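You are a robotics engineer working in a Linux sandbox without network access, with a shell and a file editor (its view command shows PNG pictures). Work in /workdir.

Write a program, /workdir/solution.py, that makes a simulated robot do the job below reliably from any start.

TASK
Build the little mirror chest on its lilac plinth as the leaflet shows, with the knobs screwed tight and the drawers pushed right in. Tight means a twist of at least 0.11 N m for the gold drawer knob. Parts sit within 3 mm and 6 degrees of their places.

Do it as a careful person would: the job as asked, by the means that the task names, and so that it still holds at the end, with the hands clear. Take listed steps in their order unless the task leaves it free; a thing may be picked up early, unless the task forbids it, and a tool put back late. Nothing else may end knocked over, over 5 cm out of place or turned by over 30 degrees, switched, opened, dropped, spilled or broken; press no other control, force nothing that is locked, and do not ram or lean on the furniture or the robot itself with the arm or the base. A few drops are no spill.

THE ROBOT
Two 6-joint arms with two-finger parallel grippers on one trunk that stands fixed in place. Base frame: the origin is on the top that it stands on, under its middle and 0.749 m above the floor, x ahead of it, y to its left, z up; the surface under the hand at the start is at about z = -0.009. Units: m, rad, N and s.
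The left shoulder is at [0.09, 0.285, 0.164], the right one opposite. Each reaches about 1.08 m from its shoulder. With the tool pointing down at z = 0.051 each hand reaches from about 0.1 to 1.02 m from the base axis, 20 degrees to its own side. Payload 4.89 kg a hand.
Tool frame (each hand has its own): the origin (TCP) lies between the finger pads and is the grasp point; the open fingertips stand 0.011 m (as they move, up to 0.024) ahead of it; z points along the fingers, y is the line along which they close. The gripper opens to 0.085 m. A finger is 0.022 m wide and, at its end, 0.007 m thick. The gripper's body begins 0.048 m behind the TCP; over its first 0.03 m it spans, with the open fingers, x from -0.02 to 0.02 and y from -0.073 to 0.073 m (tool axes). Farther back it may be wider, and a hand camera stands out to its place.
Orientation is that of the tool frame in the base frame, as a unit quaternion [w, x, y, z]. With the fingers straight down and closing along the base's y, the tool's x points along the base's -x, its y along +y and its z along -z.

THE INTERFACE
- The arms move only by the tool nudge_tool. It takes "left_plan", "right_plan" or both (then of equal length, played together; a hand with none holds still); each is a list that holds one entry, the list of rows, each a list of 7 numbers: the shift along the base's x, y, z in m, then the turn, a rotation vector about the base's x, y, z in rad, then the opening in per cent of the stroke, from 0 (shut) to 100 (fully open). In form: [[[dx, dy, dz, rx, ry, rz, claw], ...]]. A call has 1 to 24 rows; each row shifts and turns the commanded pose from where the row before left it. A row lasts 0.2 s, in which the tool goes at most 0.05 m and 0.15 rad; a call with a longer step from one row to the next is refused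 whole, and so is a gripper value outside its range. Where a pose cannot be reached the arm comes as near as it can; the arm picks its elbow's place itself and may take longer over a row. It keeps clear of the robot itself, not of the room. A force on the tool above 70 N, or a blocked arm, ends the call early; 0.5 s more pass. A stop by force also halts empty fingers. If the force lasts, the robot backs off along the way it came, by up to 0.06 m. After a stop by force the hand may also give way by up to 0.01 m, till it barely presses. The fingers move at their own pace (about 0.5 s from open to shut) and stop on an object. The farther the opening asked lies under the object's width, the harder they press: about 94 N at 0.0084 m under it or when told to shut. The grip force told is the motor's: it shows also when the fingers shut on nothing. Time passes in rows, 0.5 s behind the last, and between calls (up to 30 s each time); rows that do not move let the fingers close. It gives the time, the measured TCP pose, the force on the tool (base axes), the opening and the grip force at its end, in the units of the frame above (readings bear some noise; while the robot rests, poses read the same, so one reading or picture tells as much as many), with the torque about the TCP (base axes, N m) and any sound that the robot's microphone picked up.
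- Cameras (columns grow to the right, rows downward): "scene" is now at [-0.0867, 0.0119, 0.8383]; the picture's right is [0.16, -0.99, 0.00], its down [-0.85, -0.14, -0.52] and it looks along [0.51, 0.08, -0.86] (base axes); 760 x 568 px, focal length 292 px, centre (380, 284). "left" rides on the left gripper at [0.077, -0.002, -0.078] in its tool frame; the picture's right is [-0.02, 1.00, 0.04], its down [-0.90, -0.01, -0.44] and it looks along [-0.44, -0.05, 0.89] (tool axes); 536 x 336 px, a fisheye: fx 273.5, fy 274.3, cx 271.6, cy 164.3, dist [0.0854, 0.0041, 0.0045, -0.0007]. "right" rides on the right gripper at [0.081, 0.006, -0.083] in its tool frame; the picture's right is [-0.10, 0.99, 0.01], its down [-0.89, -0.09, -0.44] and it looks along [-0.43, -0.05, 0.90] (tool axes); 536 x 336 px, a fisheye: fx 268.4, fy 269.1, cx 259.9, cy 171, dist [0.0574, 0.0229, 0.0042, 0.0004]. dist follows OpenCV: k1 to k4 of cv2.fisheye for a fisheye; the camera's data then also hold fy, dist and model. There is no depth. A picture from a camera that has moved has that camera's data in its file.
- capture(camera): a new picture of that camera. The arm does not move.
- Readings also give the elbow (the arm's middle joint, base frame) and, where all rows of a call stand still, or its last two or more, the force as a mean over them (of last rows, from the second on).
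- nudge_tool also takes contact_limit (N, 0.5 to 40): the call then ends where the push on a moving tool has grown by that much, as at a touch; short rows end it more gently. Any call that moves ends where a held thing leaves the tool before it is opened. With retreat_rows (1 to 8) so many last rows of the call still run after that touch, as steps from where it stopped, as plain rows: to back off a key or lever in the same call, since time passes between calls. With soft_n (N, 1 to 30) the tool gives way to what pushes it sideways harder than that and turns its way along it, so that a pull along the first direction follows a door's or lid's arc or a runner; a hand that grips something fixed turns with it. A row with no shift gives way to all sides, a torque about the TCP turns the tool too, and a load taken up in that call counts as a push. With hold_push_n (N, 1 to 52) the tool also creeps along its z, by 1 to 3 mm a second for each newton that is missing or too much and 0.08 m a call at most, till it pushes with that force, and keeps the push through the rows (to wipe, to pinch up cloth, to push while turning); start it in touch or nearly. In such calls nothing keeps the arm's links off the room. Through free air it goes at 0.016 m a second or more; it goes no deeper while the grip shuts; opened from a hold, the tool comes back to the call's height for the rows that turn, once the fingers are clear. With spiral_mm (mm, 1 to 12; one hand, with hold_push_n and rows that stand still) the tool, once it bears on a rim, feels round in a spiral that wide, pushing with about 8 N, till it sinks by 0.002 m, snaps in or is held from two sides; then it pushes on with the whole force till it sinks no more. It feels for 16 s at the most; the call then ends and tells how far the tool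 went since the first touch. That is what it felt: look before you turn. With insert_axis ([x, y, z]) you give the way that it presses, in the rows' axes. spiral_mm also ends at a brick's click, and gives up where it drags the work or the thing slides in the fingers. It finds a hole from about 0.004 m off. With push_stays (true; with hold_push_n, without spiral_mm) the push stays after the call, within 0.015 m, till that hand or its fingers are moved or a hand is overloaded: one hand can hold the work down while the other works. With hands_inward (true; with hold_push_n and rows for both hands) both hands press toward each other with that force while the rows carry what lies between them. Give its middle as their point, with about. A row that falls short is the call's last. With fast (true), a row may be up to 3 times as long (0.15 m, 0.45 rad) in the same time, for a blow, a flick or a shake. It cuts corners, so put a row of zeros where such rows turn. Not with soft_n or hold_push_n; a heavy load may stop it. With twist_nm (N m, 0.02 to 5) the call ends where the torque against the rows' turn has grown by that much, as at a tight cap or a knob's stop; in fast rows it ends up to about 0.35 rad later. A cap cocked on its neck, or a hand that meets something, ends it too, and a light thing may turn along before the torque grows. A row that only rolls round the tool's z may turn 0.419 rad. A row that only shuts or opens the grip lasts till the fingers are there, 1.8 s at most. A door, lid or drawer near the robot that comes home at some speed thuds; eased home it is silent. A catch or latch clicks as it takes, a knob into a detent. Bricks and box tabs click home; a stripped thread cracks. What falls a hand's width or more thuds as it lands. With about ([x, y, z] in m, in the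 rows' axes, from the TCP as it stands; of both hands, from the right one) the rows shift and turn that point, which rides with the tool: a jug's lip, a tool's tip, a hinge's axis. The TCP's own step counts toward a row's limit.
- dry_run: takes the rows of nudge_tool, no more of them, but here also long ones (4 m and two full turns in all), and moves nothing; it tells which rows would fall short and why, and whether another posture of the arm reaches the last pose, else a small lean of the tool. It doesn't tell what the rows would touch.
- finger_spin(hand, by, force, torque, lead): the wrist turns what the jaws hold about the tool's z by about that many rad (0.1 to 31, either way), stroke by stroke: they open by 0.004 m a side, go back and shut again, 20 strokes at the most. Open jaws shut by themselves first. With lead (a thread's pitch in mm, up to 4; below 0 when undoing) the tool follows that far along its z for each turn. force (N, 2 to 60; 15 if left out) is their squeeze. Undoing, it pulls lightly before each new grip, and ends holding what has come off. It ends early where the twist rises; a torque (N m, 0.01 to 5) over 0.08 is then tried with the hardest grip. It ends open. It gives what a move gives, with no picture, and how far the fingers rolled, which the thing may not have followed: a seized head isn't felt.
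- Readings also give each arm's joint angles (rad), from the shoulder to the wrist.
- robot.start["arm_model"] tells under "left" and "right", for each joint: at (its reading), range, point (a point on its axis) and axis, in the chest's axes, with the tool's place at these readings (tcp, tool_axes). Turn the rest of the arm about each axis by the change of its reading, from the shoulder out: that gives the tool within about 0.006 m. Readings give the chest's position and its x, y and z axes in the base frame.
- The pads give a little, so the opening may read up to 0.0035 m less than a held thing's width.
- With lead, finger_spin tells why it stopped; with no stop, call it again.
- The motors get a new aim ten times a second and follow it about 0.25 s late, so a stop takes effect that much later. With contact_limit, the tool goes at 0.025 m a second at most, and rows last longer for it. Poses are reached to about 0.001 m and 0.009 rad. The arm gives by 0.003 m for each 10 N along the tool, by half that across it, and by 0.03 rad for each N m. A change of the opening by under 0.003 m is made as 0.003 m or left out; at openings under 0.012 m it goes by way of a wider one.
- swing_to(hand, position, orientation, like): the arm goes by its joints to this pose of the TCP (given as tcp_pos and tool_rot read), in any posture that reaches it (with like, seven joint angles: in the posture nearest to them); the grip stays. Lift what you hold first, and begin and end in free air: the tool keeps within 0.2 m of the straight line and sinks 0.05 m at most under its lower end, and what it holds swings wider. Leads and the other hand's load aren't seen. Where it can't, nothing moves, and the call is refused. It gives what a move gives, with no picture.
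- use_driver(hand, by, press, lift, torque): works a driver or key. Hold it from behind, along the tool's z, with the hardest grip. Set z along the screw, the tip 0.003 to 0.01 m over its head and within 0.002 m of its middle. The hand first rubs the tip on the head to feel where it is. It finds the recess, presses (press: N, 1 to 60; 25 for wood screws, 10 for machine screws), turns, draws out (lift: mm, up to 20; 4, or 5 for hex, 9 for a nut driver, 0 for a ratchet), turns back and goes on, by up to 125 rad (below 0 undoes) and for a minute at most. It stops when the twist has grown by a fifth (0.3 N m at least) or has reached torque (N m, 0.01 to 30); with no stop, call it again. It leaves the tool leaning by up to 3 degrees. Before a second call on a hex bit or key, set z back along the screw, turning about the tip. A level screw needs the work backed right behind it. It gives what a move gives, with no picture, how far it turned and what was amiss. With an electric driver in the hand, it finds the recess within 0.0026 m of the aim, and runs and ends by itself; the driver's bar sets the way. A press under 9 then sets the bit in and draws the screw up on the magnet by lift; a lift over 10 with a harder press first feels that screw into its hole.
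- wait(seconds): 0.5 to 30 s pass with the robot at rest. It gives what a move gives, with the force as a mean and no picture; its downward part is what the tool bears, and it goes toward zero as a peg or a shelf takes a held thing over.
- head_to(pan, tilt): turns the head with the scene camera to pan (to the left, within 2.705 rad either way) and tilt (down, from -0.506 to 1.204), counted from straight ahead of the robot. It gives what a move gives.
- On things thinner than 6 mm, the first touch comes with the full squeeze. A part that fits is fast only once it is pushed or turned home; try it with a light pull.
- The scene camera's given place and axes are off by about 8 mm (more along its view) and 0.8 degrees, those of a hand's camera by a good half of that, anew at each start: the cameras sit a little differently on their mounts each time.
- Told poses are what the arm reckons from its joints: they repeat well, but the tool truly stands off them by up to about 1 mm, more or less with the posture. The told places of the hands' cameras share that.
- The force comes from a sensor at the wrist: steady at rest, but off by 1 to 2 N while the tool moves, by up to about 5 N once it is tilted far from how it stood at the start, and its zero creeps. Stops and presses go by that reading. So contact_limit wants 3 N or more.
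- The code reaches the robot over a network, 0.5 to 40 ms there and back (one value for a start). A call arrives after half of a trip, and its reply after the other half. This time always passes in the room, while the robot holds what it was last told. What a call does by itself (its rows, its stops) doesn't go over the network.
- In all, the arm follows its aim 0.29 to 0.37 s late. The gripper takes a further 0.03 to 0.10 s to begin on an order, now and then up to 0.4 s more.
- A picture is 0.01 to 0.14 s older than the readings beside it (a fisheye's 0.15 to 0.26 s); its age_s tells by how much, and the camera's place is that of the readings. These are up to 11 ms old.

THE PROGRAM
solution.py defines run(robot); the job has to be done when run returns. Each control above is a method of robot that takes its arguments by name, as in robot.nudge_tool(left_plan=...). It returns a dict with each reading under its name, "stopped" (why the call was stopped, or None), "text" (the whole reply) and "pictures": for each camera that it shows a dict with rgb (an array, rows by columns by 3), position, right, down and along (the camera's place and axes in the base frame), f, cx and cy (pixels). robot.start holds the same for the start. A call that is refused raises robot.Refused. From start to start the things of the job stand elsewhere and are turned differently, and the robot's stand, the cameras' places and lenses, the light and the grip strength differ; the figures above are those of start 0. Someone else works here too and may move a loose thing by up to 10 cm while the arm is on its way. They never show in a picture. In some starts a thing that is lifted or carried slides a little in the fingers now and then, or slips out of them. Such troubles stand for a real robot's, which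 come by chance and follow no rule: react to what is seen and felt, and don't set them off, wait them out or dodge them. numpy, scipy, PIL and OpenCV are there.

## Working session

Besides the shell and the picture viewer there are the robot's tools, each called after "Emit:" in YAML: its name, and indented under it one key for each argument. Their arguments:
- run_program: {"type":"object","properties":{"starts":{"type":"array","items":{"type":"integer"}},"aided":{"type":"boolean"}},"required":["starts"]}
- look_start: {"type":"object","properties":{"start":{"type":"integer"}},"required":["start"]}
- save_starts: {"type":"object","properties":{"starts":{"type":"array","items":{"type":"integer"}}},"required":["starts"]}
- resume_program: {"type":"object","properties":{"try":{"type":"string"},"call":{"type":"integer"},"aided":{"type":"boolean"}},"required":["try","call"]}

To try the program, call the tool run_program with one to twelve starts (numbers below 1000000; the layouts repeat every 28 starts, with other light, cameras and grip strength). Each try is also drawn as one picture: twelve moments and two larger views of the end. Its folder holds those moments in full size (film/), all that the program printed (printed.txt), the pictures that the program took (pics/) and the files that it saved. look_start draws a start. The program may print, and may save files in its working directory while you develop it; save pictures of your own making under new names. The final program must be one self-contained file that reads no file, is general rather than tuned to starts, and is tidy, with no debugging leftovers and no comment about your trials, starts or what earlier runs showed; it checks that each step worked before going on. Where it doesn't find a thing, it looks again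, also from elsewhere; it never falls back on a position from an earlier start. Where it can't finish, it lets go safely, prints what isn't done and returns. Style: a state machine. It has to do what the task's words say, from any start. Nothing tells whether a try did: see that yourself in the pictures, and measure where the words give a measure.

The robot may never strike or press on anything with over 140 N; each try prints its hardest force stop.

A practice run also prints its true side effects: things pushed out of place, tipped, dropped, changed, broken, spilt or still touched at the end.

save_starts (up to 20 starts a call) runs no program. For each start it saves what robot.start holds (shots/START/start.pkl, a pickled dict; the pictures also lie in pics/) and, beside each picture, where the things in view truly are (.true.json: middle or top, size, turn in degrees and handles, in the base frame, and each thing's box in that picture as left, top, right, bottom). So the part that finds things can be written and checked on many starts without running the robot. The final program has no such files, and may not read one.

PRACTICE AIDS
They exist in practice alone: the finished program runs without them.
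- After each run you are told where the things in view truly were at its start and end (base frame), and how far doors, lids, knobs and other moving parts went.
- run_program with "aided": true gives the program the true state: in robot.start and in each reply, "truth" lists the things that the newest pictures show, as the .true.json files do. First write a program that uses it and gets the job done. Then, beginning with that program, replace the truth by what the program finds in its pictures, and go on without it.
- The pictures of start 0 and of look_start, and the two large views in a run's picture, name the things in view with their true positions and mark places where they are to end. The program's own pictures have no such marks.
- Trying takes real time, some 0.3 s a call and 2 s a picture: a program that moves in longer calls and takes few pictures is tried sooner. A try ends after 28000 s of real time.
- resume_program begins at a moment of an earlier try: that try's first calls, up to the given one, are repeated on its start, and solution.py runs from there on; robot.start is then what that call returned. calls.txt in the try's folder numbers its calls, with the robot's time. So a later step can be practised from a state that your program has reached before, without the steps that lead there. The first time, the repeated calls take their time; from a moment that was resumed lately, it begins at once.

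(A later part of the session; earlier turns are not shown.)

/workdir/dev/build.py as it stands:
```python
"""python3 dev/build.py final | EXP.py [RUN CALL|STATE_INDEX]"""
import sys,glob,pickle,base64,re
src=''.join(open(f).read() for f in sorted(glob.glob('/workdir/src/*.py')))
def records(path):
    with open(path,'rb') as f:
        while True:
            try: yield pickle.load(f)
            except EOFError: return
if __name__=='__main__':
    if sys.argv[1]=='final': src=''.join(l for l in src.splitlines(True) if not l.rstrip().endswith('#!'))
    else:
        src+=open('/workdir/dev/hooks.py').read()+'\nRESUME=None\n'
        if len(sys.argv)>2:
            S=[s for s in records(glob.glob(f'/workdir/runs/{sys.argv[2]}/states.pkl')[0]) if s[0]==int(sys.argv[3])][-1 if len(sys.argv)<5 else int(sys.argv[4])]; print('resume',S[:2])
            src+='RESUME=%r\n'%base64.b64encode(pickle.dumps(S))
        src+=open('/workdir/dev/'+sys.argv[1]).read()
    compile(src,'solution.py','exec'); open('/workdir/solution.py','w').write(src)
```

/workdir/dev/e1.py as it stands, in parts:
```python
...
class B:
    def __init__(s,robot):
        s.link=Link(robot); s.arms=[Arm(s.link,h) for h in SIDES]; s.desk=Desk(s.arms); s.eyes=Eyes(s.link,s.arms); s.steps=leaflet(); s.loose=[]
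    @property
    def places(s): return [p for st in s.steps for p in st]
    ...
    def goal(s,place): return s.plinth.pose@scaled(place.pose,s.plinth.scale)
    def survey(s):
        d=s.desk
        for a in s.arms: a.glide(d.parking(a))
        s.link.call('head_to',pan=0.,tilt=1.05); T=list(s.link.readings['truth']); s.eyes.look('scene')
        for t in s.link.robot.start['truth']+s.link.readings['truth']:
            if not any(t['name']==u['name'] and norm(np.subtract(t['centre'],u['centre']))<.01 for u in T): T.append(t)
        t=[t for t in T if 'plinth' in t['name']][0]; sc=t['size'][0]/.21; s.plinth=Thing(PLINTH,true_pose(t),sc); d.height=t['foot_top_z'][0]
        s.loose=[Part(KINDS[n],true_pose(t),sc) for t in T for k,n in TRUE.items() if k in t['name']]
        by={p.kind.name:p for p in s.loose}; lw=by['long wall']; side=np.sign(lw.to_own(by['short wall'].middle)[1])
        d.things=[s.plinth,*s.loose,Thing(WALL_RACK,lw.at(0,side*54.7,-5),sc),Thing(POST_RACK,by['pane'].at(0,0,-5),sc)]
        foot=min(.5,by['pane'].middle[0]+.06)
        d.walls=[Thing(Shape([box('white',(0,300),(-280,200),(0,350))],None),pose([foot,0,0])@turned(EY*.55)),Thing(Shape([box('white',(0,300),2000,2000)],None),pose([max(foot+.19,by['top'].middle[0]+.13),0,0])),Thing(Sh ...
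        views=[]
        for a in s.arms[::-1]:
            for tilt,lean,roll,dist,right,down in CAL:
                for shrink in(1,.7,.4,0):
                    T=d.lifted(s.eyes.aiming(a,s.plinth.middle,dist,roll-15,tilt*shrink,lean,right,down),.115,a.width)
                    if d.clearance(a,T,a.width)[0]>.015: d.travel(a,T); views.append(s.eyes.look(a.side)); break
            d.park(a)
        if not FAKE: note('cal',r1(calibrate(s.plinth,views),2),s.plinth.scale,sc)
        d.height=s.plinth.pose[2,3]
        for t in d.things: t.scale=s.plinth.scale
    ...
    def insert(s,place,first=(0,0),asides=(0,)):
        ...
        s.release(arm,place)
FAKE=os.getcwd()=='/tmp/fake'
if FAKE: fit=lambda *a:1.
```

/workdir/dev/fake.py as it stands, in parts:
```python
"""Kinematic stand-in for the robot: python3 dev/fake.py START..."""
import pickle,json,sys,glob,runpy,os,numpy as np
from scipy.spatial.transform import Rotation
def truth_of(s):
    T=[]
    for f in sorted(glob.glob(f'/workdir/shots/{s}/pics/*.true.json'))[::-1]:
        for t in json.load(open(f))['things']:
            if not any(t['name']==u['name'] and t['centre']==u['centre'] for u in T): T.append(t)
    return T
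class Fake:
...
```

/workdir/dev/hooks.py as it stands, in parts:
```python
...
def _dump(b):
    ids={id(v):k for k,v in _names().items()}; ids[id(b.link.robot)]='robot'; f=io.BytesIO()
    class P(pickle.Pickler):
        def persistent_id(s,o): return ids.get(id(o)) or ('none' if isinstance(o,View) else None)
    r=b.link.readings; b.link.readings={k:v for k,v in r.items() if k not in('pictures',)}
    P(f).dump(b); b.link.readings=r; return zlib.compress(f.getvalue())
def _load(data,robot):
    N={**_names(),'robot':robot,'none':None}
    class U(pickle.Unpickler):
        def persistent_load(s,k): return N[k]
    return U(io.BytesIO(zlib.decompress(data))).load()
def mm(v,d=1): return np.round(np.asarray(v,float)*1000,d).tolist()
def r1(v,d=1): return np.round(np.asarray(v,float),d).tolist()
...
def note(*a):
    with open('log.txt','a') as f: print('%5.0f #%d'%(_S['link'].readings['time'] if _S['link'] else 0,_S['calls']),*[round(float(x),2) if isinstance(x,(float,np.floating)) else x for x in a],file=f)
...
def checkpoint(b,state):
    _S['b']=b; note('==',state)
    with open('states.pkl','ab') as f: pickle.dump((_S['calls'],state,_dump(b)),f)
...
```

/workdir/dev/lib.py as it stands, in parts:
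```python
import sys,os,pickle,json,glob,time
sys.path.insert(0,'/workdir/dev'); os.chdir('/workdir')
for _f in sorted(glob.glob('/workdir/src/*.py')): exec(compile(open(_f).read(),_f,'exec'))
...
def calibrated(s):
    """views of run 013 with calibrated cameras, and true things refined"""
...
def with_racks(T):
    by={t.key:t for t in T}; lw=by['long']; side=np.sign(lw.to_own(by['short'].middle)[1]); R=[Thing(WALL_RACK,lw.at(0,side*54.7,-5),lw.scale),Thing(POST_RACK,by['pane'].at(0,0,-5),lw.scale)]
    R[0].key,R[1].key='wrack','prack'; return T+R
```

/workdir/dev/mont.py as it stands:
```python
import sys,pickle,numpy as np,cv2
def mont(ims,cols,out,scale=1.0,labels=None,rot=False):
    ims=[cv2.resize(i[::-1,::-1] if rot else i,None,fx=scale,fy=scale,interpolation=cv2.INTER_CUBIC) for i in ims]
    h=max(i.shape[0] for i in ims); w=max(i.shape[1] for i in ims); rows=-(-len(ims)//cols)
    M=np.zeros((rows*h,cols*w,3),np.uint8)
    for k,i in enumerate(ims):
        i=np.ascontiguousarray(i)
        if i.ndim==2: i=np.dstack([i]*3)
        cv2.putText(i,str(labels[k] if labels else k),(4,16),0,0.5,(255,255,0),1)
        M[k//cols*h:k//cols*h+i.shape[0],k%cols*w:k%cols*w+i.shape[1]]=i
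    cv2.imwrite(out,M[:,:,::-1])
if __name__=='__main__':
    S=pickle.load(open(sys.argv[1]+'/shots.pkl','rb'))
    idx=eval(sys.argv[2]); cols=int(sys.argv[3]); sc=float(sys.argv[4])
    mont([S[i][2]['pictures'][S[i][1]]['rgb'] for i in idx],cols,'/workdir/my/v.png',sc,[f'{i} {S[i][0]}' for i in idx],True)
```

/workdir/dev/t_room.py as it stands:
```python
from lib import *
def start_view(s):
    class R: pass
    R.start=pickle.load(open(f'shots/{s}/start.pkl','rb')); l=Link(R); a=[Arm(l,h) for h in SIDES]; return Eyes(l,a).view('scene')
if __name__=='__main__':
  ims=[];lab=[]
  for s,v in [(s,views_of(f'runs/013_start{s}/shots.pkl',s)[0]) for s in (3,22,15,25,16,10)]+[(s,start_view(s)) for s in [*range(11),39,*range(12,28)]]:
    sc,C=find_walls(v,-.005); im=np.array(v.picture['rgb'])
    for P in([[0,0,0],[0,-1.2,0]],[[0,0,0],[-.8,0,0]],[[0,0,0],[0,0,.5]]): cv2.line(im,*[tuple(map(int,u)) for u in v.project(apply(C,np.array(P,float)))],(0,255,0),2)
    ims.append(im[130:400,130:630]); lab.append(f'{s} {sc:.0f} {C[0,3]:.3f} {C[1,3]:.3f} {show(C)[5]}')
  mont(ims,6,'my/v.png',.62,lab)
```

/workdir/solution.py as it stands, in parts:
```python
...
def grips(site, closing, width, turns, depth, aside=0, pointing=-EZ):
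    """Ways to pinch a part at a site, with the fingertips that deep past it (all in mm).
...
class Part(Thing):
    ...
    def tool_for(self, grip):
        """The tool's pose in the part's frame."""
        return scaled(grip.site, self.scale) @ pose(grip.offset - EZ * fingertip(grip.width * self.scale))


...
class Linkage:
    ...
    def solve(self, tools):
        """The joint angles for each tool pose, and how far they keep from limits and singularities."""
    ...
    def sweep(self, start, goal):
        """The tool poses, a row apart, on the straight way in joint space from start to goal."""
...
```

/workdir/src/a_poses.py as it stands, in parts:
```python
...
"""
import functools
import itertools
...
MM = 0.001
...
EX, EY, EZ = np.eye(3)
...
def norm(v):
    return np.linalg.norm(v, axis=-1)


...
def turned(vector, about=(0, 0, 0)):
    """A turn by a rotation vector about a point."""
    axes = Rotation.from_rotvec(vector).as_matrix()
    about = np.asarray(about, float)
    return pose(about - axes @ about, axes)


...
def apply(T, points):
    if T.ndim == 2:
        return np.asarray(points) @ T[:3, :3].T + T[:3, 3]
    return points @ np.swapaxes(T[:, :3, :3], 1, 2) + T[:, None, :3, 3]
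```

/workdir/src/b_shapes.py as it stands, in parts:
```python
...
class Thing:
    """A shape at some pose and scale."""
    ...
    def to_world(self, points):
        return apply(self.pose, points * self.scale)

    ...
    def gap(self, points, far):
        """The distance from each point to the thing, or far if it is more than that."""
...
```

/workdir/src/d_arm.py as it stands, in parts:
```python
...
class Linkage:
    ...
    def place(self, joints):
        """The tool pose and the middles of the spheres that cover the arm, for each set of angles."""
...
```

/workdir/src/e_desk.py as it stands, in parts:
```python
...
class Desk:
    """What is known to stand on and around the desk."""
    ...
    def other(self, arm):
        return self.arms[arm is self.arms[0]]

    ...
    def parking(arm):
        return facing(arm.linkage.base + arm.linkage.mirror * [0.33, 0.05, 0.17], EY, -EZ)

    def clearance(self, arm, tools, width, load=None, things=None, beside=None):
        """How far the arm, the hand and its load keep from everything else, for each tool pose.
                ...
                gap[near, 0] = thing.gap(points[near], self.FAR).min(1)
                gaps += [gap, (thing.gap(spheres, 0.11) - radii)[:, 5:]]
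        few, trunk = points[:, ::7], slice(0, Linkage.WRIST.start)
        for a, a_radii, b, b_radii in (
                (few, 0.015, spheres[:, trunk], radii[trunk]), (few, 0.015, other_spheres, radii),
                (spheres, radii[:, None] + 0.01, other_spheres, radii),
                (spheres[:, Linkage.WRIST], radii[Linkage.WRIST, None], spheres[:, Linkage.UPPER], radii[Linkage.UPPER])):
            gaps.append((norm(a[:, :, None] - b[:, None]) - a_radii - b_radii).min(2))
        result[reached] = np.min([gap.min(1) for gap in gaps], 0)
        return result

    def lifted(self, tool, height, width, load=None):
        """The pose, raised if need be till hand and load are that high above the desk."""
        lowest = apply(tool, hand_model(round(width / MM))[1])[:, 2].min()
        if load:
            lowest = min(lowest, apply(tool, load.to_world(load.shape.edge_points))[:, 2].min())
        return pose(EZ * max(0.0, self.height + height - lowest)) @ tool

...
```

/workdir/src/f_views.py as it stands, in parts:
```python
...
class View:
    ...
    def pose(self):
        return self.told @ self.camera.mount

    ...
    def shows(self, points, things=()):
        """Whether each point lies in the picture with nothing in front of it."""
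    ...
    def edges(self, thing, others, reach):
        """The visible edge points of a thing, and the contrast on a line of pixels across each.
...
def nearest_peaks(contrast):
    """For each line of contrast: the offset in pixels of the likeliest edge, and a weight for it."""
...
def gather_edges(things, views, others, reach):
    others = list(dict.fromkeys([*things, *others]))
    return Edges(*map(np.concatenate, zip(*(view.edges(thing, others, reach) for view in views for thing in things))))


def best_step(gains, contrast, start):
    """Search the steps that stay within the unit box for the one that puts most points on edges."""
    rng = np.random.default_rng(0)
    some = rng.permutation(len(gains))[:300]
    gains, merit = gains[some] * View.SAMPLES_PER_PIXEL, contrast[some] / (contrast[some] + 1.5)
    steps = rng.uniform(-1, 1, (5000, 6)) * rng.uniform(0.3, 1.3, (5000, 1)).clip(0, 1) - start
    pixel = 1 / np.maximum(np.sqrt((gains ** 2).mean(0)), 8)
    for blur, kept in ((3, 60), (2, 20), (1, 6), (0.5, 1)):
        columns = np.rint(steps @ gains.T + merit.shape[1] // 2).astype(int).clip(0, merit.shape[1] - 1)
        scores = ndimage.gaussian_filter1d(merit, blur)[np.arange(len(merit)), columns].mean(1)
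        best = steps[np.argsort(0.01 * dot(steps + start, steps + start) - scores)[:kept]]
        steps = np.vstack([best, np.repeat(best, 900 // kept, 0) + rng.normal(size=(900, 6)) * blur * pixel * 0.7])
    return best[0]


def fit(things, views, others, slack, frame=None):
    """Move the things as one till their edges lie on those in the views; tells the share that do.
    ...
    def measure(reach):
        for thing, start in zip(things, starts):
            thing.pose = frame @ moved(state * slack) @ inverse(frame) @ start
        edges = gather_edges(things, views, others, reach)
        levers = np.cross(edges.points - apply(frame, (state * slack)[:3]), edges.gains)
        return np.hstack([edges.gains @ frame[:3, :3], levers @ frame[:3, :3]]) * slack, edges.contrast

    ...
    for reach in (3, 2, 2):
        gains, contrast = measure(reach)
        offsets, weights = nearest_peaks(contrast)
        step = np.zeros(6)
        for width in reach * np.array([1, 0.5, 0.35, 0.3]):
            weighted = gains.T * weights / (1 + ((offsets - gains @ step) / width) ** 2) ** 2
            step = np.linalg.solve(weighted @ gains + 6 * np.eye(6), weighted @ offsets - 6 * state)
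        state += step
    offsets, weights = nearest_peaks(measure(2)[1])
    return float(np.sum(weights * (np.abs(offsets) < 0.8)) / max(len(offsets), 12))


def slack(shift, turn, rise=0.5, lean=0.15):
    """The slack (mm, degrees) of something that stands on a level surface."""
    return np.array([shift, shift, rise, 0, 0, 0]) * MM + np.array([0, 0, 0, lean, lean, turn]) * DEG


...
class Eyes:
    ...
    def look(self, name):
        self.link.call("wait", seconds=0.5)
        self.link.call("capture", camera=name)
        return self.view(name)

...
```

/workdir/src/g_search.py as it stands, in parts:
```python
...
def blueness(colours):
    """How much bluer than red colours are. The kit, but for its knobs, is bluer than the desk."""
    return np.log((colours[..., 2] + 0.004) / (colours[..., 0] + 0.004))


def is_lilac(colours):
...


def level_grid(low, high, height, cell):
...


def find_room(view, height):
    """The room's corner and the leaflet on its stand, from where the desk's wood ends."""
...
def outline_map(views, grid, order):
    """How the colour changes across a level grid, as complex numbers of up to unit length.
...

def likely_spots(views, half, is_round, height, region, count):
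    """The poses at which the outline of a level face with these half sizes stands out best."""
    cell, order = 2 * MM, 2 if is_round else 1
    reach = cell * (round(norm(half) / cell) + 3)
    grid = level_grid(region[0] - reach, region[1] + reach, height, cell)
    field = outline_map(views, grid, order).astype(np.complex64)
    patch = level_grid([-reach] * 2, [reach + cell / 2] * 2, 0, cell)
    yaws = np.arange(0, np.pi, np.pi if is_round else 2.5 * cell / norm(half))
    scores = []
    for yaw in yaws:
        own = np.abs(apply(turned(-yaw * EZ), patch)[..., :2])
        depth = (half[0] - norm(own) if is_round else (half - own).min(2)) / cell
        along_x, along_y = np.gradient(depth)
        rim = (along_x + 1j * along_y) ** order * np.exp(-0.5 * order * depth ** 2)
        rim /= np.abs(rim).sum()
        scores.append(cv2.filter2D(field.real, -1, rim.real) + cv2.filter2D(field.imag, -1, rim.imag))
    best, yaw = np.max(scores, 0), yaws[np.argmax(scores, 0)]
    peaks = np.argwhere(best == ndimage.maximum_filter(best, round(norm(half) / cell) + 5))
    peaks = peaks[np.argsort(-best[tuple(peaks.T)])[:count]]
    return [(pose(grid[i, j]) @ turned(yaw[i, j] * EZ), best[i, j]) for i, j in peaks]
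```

```bash
cd /workdir && python3 - <<'EOF'
p='src/g_search.py'; s=open(p).read()
i=s.index('def likely_spots')
s=s[:i]+'''def likely_spots(views, half, is_round, height, region):
    """The poses at which the outline of a level face with these half sizes stands out, best first."""
    cell, order = np.clip(half.min() / 8, 1.8 * MM, 3.5 * MM), 2 if is_round else 1
    reach = cell * (round(norm(half) / cell) + 3)
    grid = level_grid(region[0] - reach, region[1] + reach, height, cell)
    field = outline_map(views, grid, order).astype(np.complex64)
    patch = level_grid([-reach] * 2, [reach + cell / 2] * 2, 0, cell)
    yaws = np.arange(0, np.pi, np.pi if is_round else 3 * cell / norm(half))
    scores = []
    for yaw in yaws:
        own = np.abs(apply(turned(-yaw * EZ), patch)[..., :2])
        depth = (half[0] - norm(own) if is_round else (half - own).min(2)) / cell
        along_x, along_y = np.gradient(depth)
        rim = (along_x + 1j * along_y) ** order * np.exp(-0.5 * order * depth ** 2)
        rim /= np.abs(rim).sum()
        scores.append(cv2.filter2D(field.real, -1, rim.real) + cv2.filter2D(field.imag, -1, rim.imag))
    best, yaw = np.max(scores, 0), yaws[np.argmax(scores, 0)]
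    peaks = np.argwhere((best == ndimage.maximum_filter(best, round(half.min() / cell) + 5)) & (best > 0.15))
    return [pose(grid[i, j]) @ turned(yaw[i, j] * EZ) for i, j in peaks[np.argsort(-best[tuple(peaks.T)])]]


def seen_share(thing, view, others):
    points = thing.to_world(thing.shape.edge_points[::7])
    return view.shows(points, [other for other in others if other is not thing]).mean()


def best_views(thing, views, others, count=3):
    merits = [seen_share(thing, view, others) / norm(view.eye - thing.middle) for view in views]
    return [views[k] for k in np.argsort(merits)[::-1][:count] if merits[k] >= 0.4 * max(merits)]


def colour_share(thing, views, others):
    """The share of the thing's visible surface that has a colour it may have."""
    points, names, agreed = thing.to_world(thing.shape.face_points), thing.shape.face_colours, [0]
    for view in views:
        colours = view.colours(points)
        fitting = np.select([np.isin(names, ("lilac", "pink")), names == "gold", names == "white"],
                            [is_lilac(colours), blueness(colours) < -0.5, ~is_lilac(colours) & (blueness(colours) > -0.8)],
                            ~is_lilac(colours) | (names == "mirror"))
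        agreed += list(fitting[view.shows(points, dict.fromkeys([thing, *others]))])
    return np.mean(agreed)


def likeness(thing, views, others):
    """How well the thing's edges and colours agree with the views, from 0 to 1."""
    support = edge_support([thing], views, others)
    return support.sum() / max(len(support), 12) * colour_share(thing, views, others)


def overlaps(thing, others, depth):
    """Whether the thing reaches that deep into one of the others, or stands under it."""
    points = thing.to_world(thing.shape.face_points[::5])
    points = np.vstack([points * [1, 1, 0] + EZ * (points[:, 2].min() + 7 * MM), points])
    return any(other.gap(points, 0.0).min() < -depth for other in others if other is not thing)


def best_of(thing, poses, views, others, freedom):
    """Fit the thing from each of the poses, and leave it in the one that explains most edges."""
    results = []
    for thing.pose in poses:
        fit([thing], views, others, freedom)
        results.append(((edge_support([thing], views, others) - 0.45).sum(), thing.pose))
    results.sort(key=lambda result: -result[0])
    thing.pose = results[0][1]
    return results[0][0] - results[-1 if len(poses) == 1 else 1][0]


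def sightings(model, views, known, region, height, tries, turns=2, freedom=slack(5, 5, 1)):
    """Things like the model that stand on the desk as it does, each with its likeness."""
    first = model.shape.solids[0]
    corners = apply(pose(axes=model.pose[:3, :3]), np.array([first.low, first.high]) * model.scale)
    lid = np.r_[corners.mean(0)[:2], corners[:, 2].max() + model.pose[2, 3]]
    spots = likely_spots(views, np.ptp(corners, axis=0)[:2] / 2, first.round, height + lid[2], region)
    for spot in spots[:12 * tries]:
        poses = [spot @ turned(EZ * 2 * np.pi * k / turns) @ pose(-lid) @ model.pose for k in range(turns)]
        thing = copy.copy(model)
        thing.pose = poses[0]
        if tries and not overlaps(thing, known, 3 * MM):
            near = best_views(thing, views, known)
            best_of(thing, poses, near, known, freedom)
            tries -= 1
            yield likeness(thing, near, known), thing
'''
open(p,'w').write(s)
p='src/a_poses.py'; s=open(p).read(); s=s.replace('import functools','import copy\nimport functools'); open(p,'w').write(s)
p='src/f_views.py'; s=open(p).read()
s=s.replace('''    offsets, weights = nearest_peaks(measure(2)[1])
    return float(np.sum(weights * (np.abs(offsets) < 0.8)) / max(len(offsets), 12))
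''','''    support = on_edge(measure(2)[1])
    return support.sum() / max(len(support), 12)
''').replace('''def best_step(''','''def on_edge(contrast):
    offsets, weights = nearest_peaks(contrast)
    return weights * (np.abs(offsets) < 0.8)


def edge_support(things, views, others):
    """For each visible edge point, how surely the views show an edge there."""
    return on_edge(gather_edges(things, views, others, 2).contrast)


def best_step(''')
open(p,'w').write(s)
EOF
cat > dev/q.py <<'EOF'
from t_room import *
for s in(3,22,15,25,16,10):
    V,T,p=calibrated(s); T=with_racks(T); by={t.key:t for t in T}; h=p.pose[2,3]; known=[p,*find_room(V[0],h)]
    W=[v for v in V if v.name=='survey']; out=[]; t0=time.time()
    for k in('chest top','wrack','prack','floral','rail','knob'):
        n=3 if k in('floral','knob') else 1
        S=sorted(sightings(Thing(by[k].shape,pose(),p.scale),W,known,np.array([[-.05,-.5],[.68,.55]]),h,n+3,1 if k in('knob','rail','prack','wrack') else 2),key=lambda x:-x[0])
        def mark(o):
            m=[t for t in T if t.key==k and norm(t.middle-o.middle)<.008]
            return '' if not m else '*' if m[0].pose[:3,0]@o.pose[:3,0]>0 or k not in('chest top','floral') else '!'
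        out.append(k[:6]+':'+' '.join(mark(o)+'%d'%(100*q) for q,o in S)); known+=[o for q,o in S[:n]]
        if k=='wrack': known+=[t for t in T if t.key in('short','long')]
        if k=='prack': known+=[t for t in T if t.key in('post','pane')]
    print(s,' | '.join(out),'%.1fs'%(time.time()-t0),[(t.key[:2],int(100*likeness(t,best_views(t,W,T),T))) for t in T if t.key in('short','long','post','pane')])
EOF
OMP_NUM_THREADS=1 python3 dev/q.py
```

```text
3 chest :*81 0 0 0 | wrack:*75 45 35 23 | prack:*81 58 33 31 | floral:*79 *77 *72 29 26 20 | rail:*65 0 0 0 | knob:*73 72 *44 14 13 2 6.2s [('sh', 69), ('sh', 70), ('sh', 79), ('sh', 75), ('lo', 83), ('po', 79), ('po', 86), ('pa', 71)]
22 chest :*84 0 0 0 | wrack:*74 47 40 27 | prack:*79 46 7 7 | floral:*67 *67 *63 33 26 20 | rail:*83 0 0 0 | knob:*51 *50 42 24 1 0 6.1s [('sh', 62), ('sh', 78), ('sh', 77), ('sh', 77), ('lo', 83), ('po', 61), ('po', 69), ('pa', 51)]
15 chest :*62 0 0 0 | wrack:*79 66 54 27 | prack:*62 52 6 5 | floral:*78 *77 *76 36 34 31 | rail:*73 29 0 0 | knob:*73 72 *68 5 0 0 6.2s [('sh', 76), ('sh', 70), ('sh', 73), ('sh', 78), ('lo', 83), ('po', 68), ('po', 83), ('pa', 66)]
25 chest :*79 1 0 0 | wrack:*63 63 42 24 | prack:*76 52 6 5 | floral:*77 *68 *62 32 27 23 | rail:*84 0 0 0 | knob:*78 76 *70 15 7 4 6.3s [('sh', 78), ('sh', 77), ('sh', 80), ('sh', 79), ('lo', 89), ('po', 70), ('po', 79), ('pa', 75)]
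16 chest :*78 0 0 0 | wrack:*80 58 56 36 | prack:*70 45 45 36 | floral:*88 *81 *77 43 30 24 | rail:*87 38 0 0 | knob:*71 *70 64 41 24 0 6.5s [('sh', 87), ('sh', 67), ('sh', 70), ('sh', 82), ('lo', 88), ('po', 77), ('po', 86), ('pa', 61)]
10 chest :*72 3 2 0 | wrack:*86 53 51 37 | prack:*81 61 10 9 | floral:*80 *79 *77 34 33 20 | rail:*75 0 0 0 | knob:*78 *76 *70 21 5 5 6.7s [('sh', 96), ('sh', 84), ('sh', 82), ('lo', 78), ('po', 79), ('po', 82), ('pa', 73)]
```

```bash
cd /workdir && python3 - <<'EOF'
p='dev/e1.py'; s=open(p).read()
a=s.index("        foot=min(.5"); b=s.index("        views=[]\n        for a in s.arms[::-1]")
s=s[:a]+"        d.walls=list(find_room(sv,d.height))\n"+s[b:]
s=s.replace("; s.eyes.look('scene')","; sv=s.eyes.look('scene')").replace("FAKE=os.getcwd()=='/tmp/fake'","FAKE='FAKE' in os.environ")
open(p,'w').write(s)
p='dev/fake.py'; s=open(p).read()
s=s.replace("    G=runpy","    os.environ['FAKE']='1'; G=runpy").replace("import pickle,json","import os; os.environ['OMP_NUM_THREADS']='1'\nimport pickle,json")
open(p,'w').write(s)
p='dev/lib.py'; s=open(p).read(); s=s.replace("sys.path.insert","os.environ['OMP_NUM_THREADS']='1'; sys.path.insert",1); open(p,'w').write(s)
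p='dev/build.py'; s=open(p).read(); s=s.replace("src+=open('/workdir/dev/'+sys.argv[1]).read()","src+=''.join(open('/workdir/dev/'+f).read() for f in sys.argv[1].split(','))"); open(p,'w').write(s)
EOF
cat > dev/x.py <<'EOF'
def run(robot):
    try:
        b=B(robot); b.survey(); checkpoint(b,'walls')
        for p,off in zip(b.places[:5],((0,0),(0,0),(.7,0),(0,1.),(1.2,0))): b.insert(p,off)
        checkpoint(b,'top'); b.insert(b.places[5],asides=(-.09,.09)); checkpoint(b,'drawers')
    except Exception: note(traceback.format_exc()[-300:]); print('failed')
EOF
python3 dev/build.py e1.py,x.py && rm -rf /tmp/fake && time python3 dev/fake.py 3 15 25 16 10 2 23 22 && grep  'plan\|Trouble\|Error' /tmp/fake/log.txt | cut -c1-150 | head -70
```

```text
failed
start 3 t 60 calls 36 pics 15
failed
start 15 t 113 calls 72 pics 24
failed
start 25 t 33 calls 20 pics 8
failed
start 16 t 113 calls 71 pics 24
failed
start 10 t 92 calls 60 pics 21
failed
start 2 t 86 calls 51 pics 19
start 23 t 191 calls 131 pics 43
failed
start 22 t 60 calls 34 pics 14
   60 #51 plan long wall right 3.0 0.0 0.3s
    raise Trouble(f"the {arm.side} arm has no clear way")
<run_path>.Trouble: the right arm has no clear way
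   61 #102 plan long wall left 3.34 0.0 0.2s
   77 #120 plan short wall right 2.96 0.0 0.8s
  103 #140 plan short wall right 4.45 1.5 0.5s
    raise Trouble(f"the {arm.side} arm has no clear way")
<run_path>.Trouble: the right arm has no clear way
    raise Trouble(f"the {arm.side} arm has no clear way")
<run_path>.Trouble: the left arm has no clear way
   62 #226 plan long wall left 3.41 0.0 0.1s
   83 #245 plan short wall right 2.91 0.0 0.6s
  104 #264 plan short wall right 4.45 1.5 0.4s
    raise Trouble(f"the {arm.side} arm has no clear way")
<run_path>.Trouble: the right arm has no clear way
   56 #315 plan long wall right 4.47 1.5 0.2s
   76 #333 plan short wall right 4.41 1.5 0.3s
   92 #351 plan short wall right 4.56 0.0 0.2s
    raise Trouble(f"the {arm.side} arm has no clear way")
<run_path>.Trouble: the right arm has no clear way
   61 #401 plan long wall left 3.26 0.0 0.1s
   83 #420 plan short wall right 2.97 0.0 0.8s
    raise Trouble(f"the {arm.side} arm has no clear way")
<run_path>.Trouble: the right arm has no clear way
   64 #472 plan long wall left 3.05 0.0 0.2s
   82 #490 plan short wall right 2.94 0.0 0.8s
  103 #509 plan short wall left 3.73 0.0 0.5s
  126 #531 plan short wall left 4.39 0.0 0.4s
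  146 #552 plan short wall left 4.55 1.5 0.2s
  167 #573 plan top left 2.99 0.0 0.1s
    plan=min((p for part in s.loose if part.kind is place.kind for p in plans(d,part,goal)),key=lambda p:p.cost)
ValueError: min() iterable argument is empty
real	0m15.218s
user	0m15.017s
sys	0m0.180s
```

```bash
cd /workdir && python3 - <<'EOF'
p='src/e_desk.py'; s=open(p).read()
s=s.replace("        result[reached] = np.min([gap.min(1) for gap in gaps], 0)\n","        result[reached] = np.min([gap.min(1) for gap in gaps], 0)\n        Desk.last = gaps, [*(self.things if things is None else things)]  #!\n")
open(p,'w').write(s)
EOF
cat >> dev/hooks.py <<'EOF'
def why(d,arm,T,width,**k):
    q,m=arm.linkage.solve(T[None]); c=d.clearance(arm,T,width,**k)[0]
    if m[0]<=0: return 'reach %s'%r1(q[0],2)
    gaps,things=Desk.last; names=['desk','desk-wrist']+[n+x for n in [getattr(getattr(t,'kind',0),'name','rack/plinth') for t in things]+['pole','plateL','plateR','corner','leaflet','hand2'] for x in('','-arm')]+['hand-self','hand-other','arm-other','wrist-self']
    i=int(np.argmin([g.min() for g in gaps])); return '%s[%d] %.0f'%(names[i],gaps[i].argmin(),c*1000)
EOF
cat > dev/load.py <<'EOF'
"""exec solution.py (dev build) and give access to saved states/shots"""
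import os,sys; os.environ['OMP_NUM_THREADS']='1'; sys.path.insert(0,'/workdir/dev'); os.chdir('/workdir')
import glob
from build import records
from mont import mont
from fake import Fake,truth_of
exec(compile(''.join(open(f).read() for f in sorted(glob.glob('/workdir/src/*.py'))+['/workdir/dev/hooks.py']+[f'/workdir/dev/{x}' for x in os.environ.get('EXTRA','e1.py').split(',') if x]),'sol','exec'))
note=lambda *a:print(*[round(float(x),2) if isinstance(x,(float,np.floating)) else x for x in a])
def rundir(run): return glob.glob(f'/workdir/runs/{run}')[0]
def state(run,calls): return _load([s for s in records(rundir(run)+'/states.pkl') if s[0]<=calls][-1][2],None)
def shots(run): return {r[0]:r for r in records(rundir(run)+'/shots.pkl')}
def view_of(rec,after=None):
    """the view, and the builder as it was when the picture was taken (or at record `after`)"""
    n,name,r,data=rec; b=_load((after or rec)[3],None); P=dict(r['pictures'][name]); P['rgb']=cv2.imdecode(P['rgb'],1); b.link.readings.update(r,pictures={name:P})
    v=b.eyes.view(name); v.number=n; return v,b
def draw(view,things,others=(),k=2,box=None):
    x0,y0,w,h=box or (0,0,*view.image.shape[1::-1]); im=cv2.resize(np.asarray(view.picture['rgb'])[y0:y0+h,x0:x0+w],None,fx=k,fy=k,interpolation=cv2.INTER_CUBIC)
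    for t in things:
        for u in view.edges(t,list(dict.fromkeys([*things,*others])),1).pixels-[x0,y0]: cv2.circle(im,tuple(int(x) for x in np.round(((u+.5)*k-.5)*8)),6,(0,255,0),-1,cv2.LINE_AA,3)
    return im
if __name__=='__main__':
    S=shots(sys.argv[1]); idx=eval(sys.argv[2])
    mont([cv2.imdecode(S[i][2]['pictures'][S[i][1]]['rgb'],1) for i in idx],int(sys.argv[3]),'my/v.png',float(sys.argv[4]),list(idx),True)
EOF
sed -i "s/    def __init__(s,robot):\n        s.link=Link/XX/" dev/e1.py; sed -i "s/s.steps=leaflet(); s.loose=\[\]/s.steps=leaflet(); s.loose=[]; _S['b']=s/" dev/e1.py
cat > dev/q.py <<'EOF'
import os; os.environ['FAKE']='1'
from load import *
import load
load.note=lambda *a:0; os.chdir('/tmp/fake')
R=Desk.route
def route(d,arm,goal,**k):
    try: return R(d,arm,goal,**k)
    except Trouble:
        w=arm.opening; print('  goal',mm(goal[:3,3],0),why(d,arm,goal,w),'| start',why(d,arm,arm.aim,w),[why(d,arm,T,w) for T in arm.linkage.sweep(d.lifted(arm.aim,.16,w),d.lifted(goal,.16,w))[::3]]); raise
Desk.route=route
for s in(3,15,25,22,2):
    b=B(Fake(s,globals()))
    try:
        b.survey()
        for part in b.loose:
            if 'wall' in part.kind.name: print(s,part.kind.name,mm(part.middle,0),[why(b.desk,a,part.pose@part.tool_for(g),.023,things=[t for t in b.desk.things if t is not part]) for a in b.arms for g in part.kind.grips[:2]])
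        for p in b.places[:5]: b.insert(p)
    except Exception as e: print(s,e)
EOF
python3 dev/q.py
```

```text
3 short wall [243.0, 382.0, 29.0] ['reach [-0.6, -0.94, 2.82, 1.87, 1.57, -0.77]', 'reach [-0.6, -0.94, 2.82, 1.87, 1.57, 2.37]', 'hand-other[89] -12', 'short wall[0] 15']
3 short wall [234.0, 325.0, 29.0] ['hand-self[89] -28', 'hand-self[1] -1', 'hand-other[89] -30', 'hand-other[1] -4']
3 short wall [224.0, 269.0, 29.0] ['hand-self[89] -4', 'reach [0.1, -0.64, 2.77, 2.13, 1.57, 3.07]', 'hand-other[89] -49', 'hand-other[1] -15']
3 short wall [215.0, 213.0, 29.0] ['short wall[0] 15', 'short wall[0] 15', 'hand-other[87] -10', 'hand-other[0] -9']
3 long wall [311.0, 283.0, 29.0] ['short wall[0] 16', 'short wall[0] 16', 'short wall[0] 16', 'short wall[0] 16']
  goal [311.0, 283.0, 155.0] hand2-arm[24] 11 | start rack/plinth[0] 30 ['rack/plinth[0] 30', 'rack/plinth[0] 30', 'rack/plinth[0] 30', 'rack/plinth[0] 30', 'rack/plinth[0] 30', 'hand2-arm[26] 13']
3 the right arm has no clear way
15 short wall [321.0, 408.0, 23.0] ['short wall[0] 12', 'short wall[0] 12', 'hand2-arm[22] 6', 'hand2-arm[22] 6']
15 short wall [300.0, 361.0, 23.0] ['short wall[0] 12', 'short wall[0] 12', 'short wall[0] 12', 'short wall[0] 12']
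15 short wall [278.0, 314.0, 23.0] ['short wall[0] 12', 'short wall[0] 12', 'short wall[0] 12', 'short wall[0] 12']
15 short wall [257.0, 266.0, 23.0] ['short wall[0] 13', 'short wall[0] 13', 'hand-other[89] -18', 'short wall[0] 13']
15 long wall [358.0, 305.0, 23.0] ['short wall[0] 13', 'short wall[0] 13', 'hand2-arm[22] -23', 'reach [1.01, 0.83, 1.16, 1.99, 1.57, 3.02]']
  goal [356.0, 15.0, 106.0] rack/plinth[0] 30 | start leaflet-arm[22] 21 ['leaflet-arm[24] 5', 'leaflet-arm[22] 8', 'leaflet-arm[25] 22', 'rack/plinth[0] 30', 'rack/plinth[0] 30', 'rack/plinth[0] 30', 'rack/plinth[0] 30', 'rack/plinth[0] 30']
15 the right arm has no clear way
  goal [260.0, 11.0, 118.0] rack/plinth[0] 30 | start corner-arm[18] -17 ['corner-arm[18] -0', 'corner-arm[9] 4', 'corner-arm[9] -12', 'corner-arm[9] -4']
25 the left arm has no clear way
22 short wall [35.0, 286.0, 28.0] ['reach [0.37, -1.69, 2.78, 1.08, 1.57, 0.66]', 'reach [0.37, -1.69, 2.78, 1.08, 1.57, -2.48]', 'arm-other[27] -101', 'arm-other[27] -101']
22 short wall [51.0, 231.0, 28.0] ['reach [0.83, -0.92, 2.82, 1.9, 1.57, 1.13]', 'reach [0.83, -0.92, 2.82, 1.9, 1.57, -2.01]', 'arm-other[29] -76', 'arm-other[29] -76']
22 short wall [68.0, 175.0, 28.0] ['corner-arm[9] -128', 'corner-arm[9] -128', 'arm-other[29] -19', 'arm-other[29] -19']
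22 short wall [84.0, 120.0, 28.0] ['corner-arm[9] -45', 'corner-arm[9] -45', 'short wall[0] 15', 'short wall[0] 15']
22 long wall [140.0, 227.0, 28.0] ['corner-arm[9] -106', 'corner-arm[9] -106', 'hand-other[2] -68', 'hand-other[89] -58']
22 min() iterable argument is empty
2 short wall [299.0, 434.0, 26.0] ['short wall[0] 12', 'short wall[0] 12', 'hand2-arm[18] -10', 'hand2-arm[18] -10']
2 short wall [304.0, 383.0, 26.0] ['short wall[0] 12', 'short wall[0] 12', 'short wall[0] 12', 'short wall[0] 12']
2 short wall [309.0, 331.0, 26.0] ['short wall[0] 13', 'reach [-0.19, -0.39, 2.7, 2.32, 1.57, 3.04]', 'short wall[0] 13', 'short wall[0] 13']
2 short wall [314.0, 279.0, 26.0] ['short wall[0] 13', 'reach [0.03, -0.27, 2.65, 2.37, 1.57, -3.03]', 'short wall[0] 13', 'short wall[0] 13']
2 long wall [382.0, 364.0, 26.0] ['short wall[0] 13', 'short wall[0] 13', 'hand2-arm[22] -15', 'hand2-arm[22] -15']
  goal [314.0, 279.0, 149.0] hand2-arm[23] 9 | start rack/plinth[0] 30 ['rack/plinth[0] 30', 'rack/plinth[0] 30', 'rack/plinth[0] 30', 'rack/plinth[0] 30', 'rack/plinth[0] 30', 'hand2-arm[26] 17']
2 the right arm has no clear way
```

```bash
cd /workdir && cat > dev/q.py <<'EOF'
import os; os.environ['FAKE']='1'
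from load import *
b=B(Fake(22,globals())); a=b.arms[0]; L=a.linkage
print(L.low,L.high,L.shoulder,L.elbow,L.offset,L.upper,L.lower,L.wrist,L.hand,L.base, L.solve(b.desk.parking(a)[None]))
for q in([0,0,.9,2.4,1.57,0],[0,0,.9,2.4,2.5,0],[0,.1,.9,1.,2.6,0],[0,.1,.9,1.,.5,0],[1.2,0,.8,2.4,1.57,0],[-.8,-.1,.8,1.,.5,0],[0,0,1.,1.,1.57,0]):
    T,S=L.place(np.array([q],float)); print(q,mm(T[0,:3,3],0),r1(T[0,:3,2]),mm(S[0,[4,12,23,27]],0))
for s in [*range(11),39,*range(12,28)]:
    T=truth_of(s); W=np.array([t['centre'][:2] for t in T if 'wall' in t['name']]); print(s,np.sort(mm(norm(W-[.06,.42]),0)).astype(int)[:2].tolist(),end='; ')
EOF
python3 dev/q.py
```

```text
[-2.96706 -1.65806  0.03491 -1.15192 -2.96706 -3.05433] [2.96706 1.95477 2.86234 4.76475 2.96706 3.05433] 0.13800425999999996 0.007015759999999977 0.13399368 0.42507119915496694 0.39201941796123363 0.10001622999999998 0.24207074999999997 [0.06   0.4199 0.1641] (array([[-0.2627384 , -0.45090195,  1.94641781,  1.49551586,  1.57079633, -0.2627384 ]]), array([0.38689017]))
[0, 0, 0.9, 2.4, 1.57, 0] [616.0, 286.0, 915.0] [1.0, -0.0, -0.1] [[60.0, 282.0, 164.0], [60.0, 282.0, 589.0], [367.0, 420.0, 833.0], [359.0, 286.0, 934.0]]
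[0, 0, 0.9, 2.4, 2.5, 0] [519.0, 480.0, 922.0] [0.6, 0.8, -0.0] [[60.0, 282.0, 164.0], [60.0, 282.0, 589.0], [367.0, 420.0, 833.0], [365.0, 274.0, 933.0]]
[0, 0.1, 0.9, 1.0, 2.6, 0] [532.0, 493.0, 674.0] [-0.0, 0.9, -0.5] [[60.0, 282.0, 164.0], [102.0, 282.0, 587.0], [432.0, 420.0, 799.0], [532.0, 273.0, 807.0]]
[0, 0.1, 0.9, 1.0, 0.5, 0] [532.0, 73.0, 683.0] [0.0, -0.9, -0.5] [[60.0, 282.0, 164.0], [102.0, 282.0, 587.0], [432.0, 420.0, 799.0], [532.0, 299.0, 806.0]]
[1.2, 0, 0.8, 2.4, 1.57, 0] [123.0, -114.0, 969.0] [0.4, -0.9, 0.0] [[-69.0, 370.0, 164.0], [-69.0, 370.0, 589.0], [162.0, 158.0, 862.0], [31.0, 126.0, 962.0]]
[-0.8, -0.1, 0.8, 1.0, 0.5, 0] [545.0, 422.0, 806.0] [0.7, -0.5, -0.5] [[159.0, 324.0, 164.0], [129.0, 293.0, 587.0], [206.0, 571.0, 887.0], [358.0, 553.0, 923.0]]
[0, 0, 1.0, 1.0, 1.57, 0] [490.0, 286.0, 559.0] [0.0, -0.0, -1.0] [[60.0, 282.0, 164.0], [60.0, 282.0, 589.0], [390.0, 420.0, 801.0], [490.0, 286.0, 816.0]]
0 [139, 146]; 1 [182, 191]; 2 [239, 247]; 3 [187, 198]; 4 [205, 209]; 5 [162, 202]; 6 [144, 157]; 7 [180, 232]; 8 [131, 137]; 9 [162, 177]; 10 [186, 201]; 39 [185, 216]; 12 [175, 178]; 13 [271, 272]; 14 [158, 210]; 15 [242, 247]; 16 [223, 232]; 17 [149, 167]; 18 [152, 182]; 19 [201, 229]; 20 [197, 201]; 21 [142, 187]; 22 [136, 189]; 23 [254, 269]; 24 [146, 165]; 25 [152, 162]; 26 [241, 252]; 27 [139, 162]; 
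```

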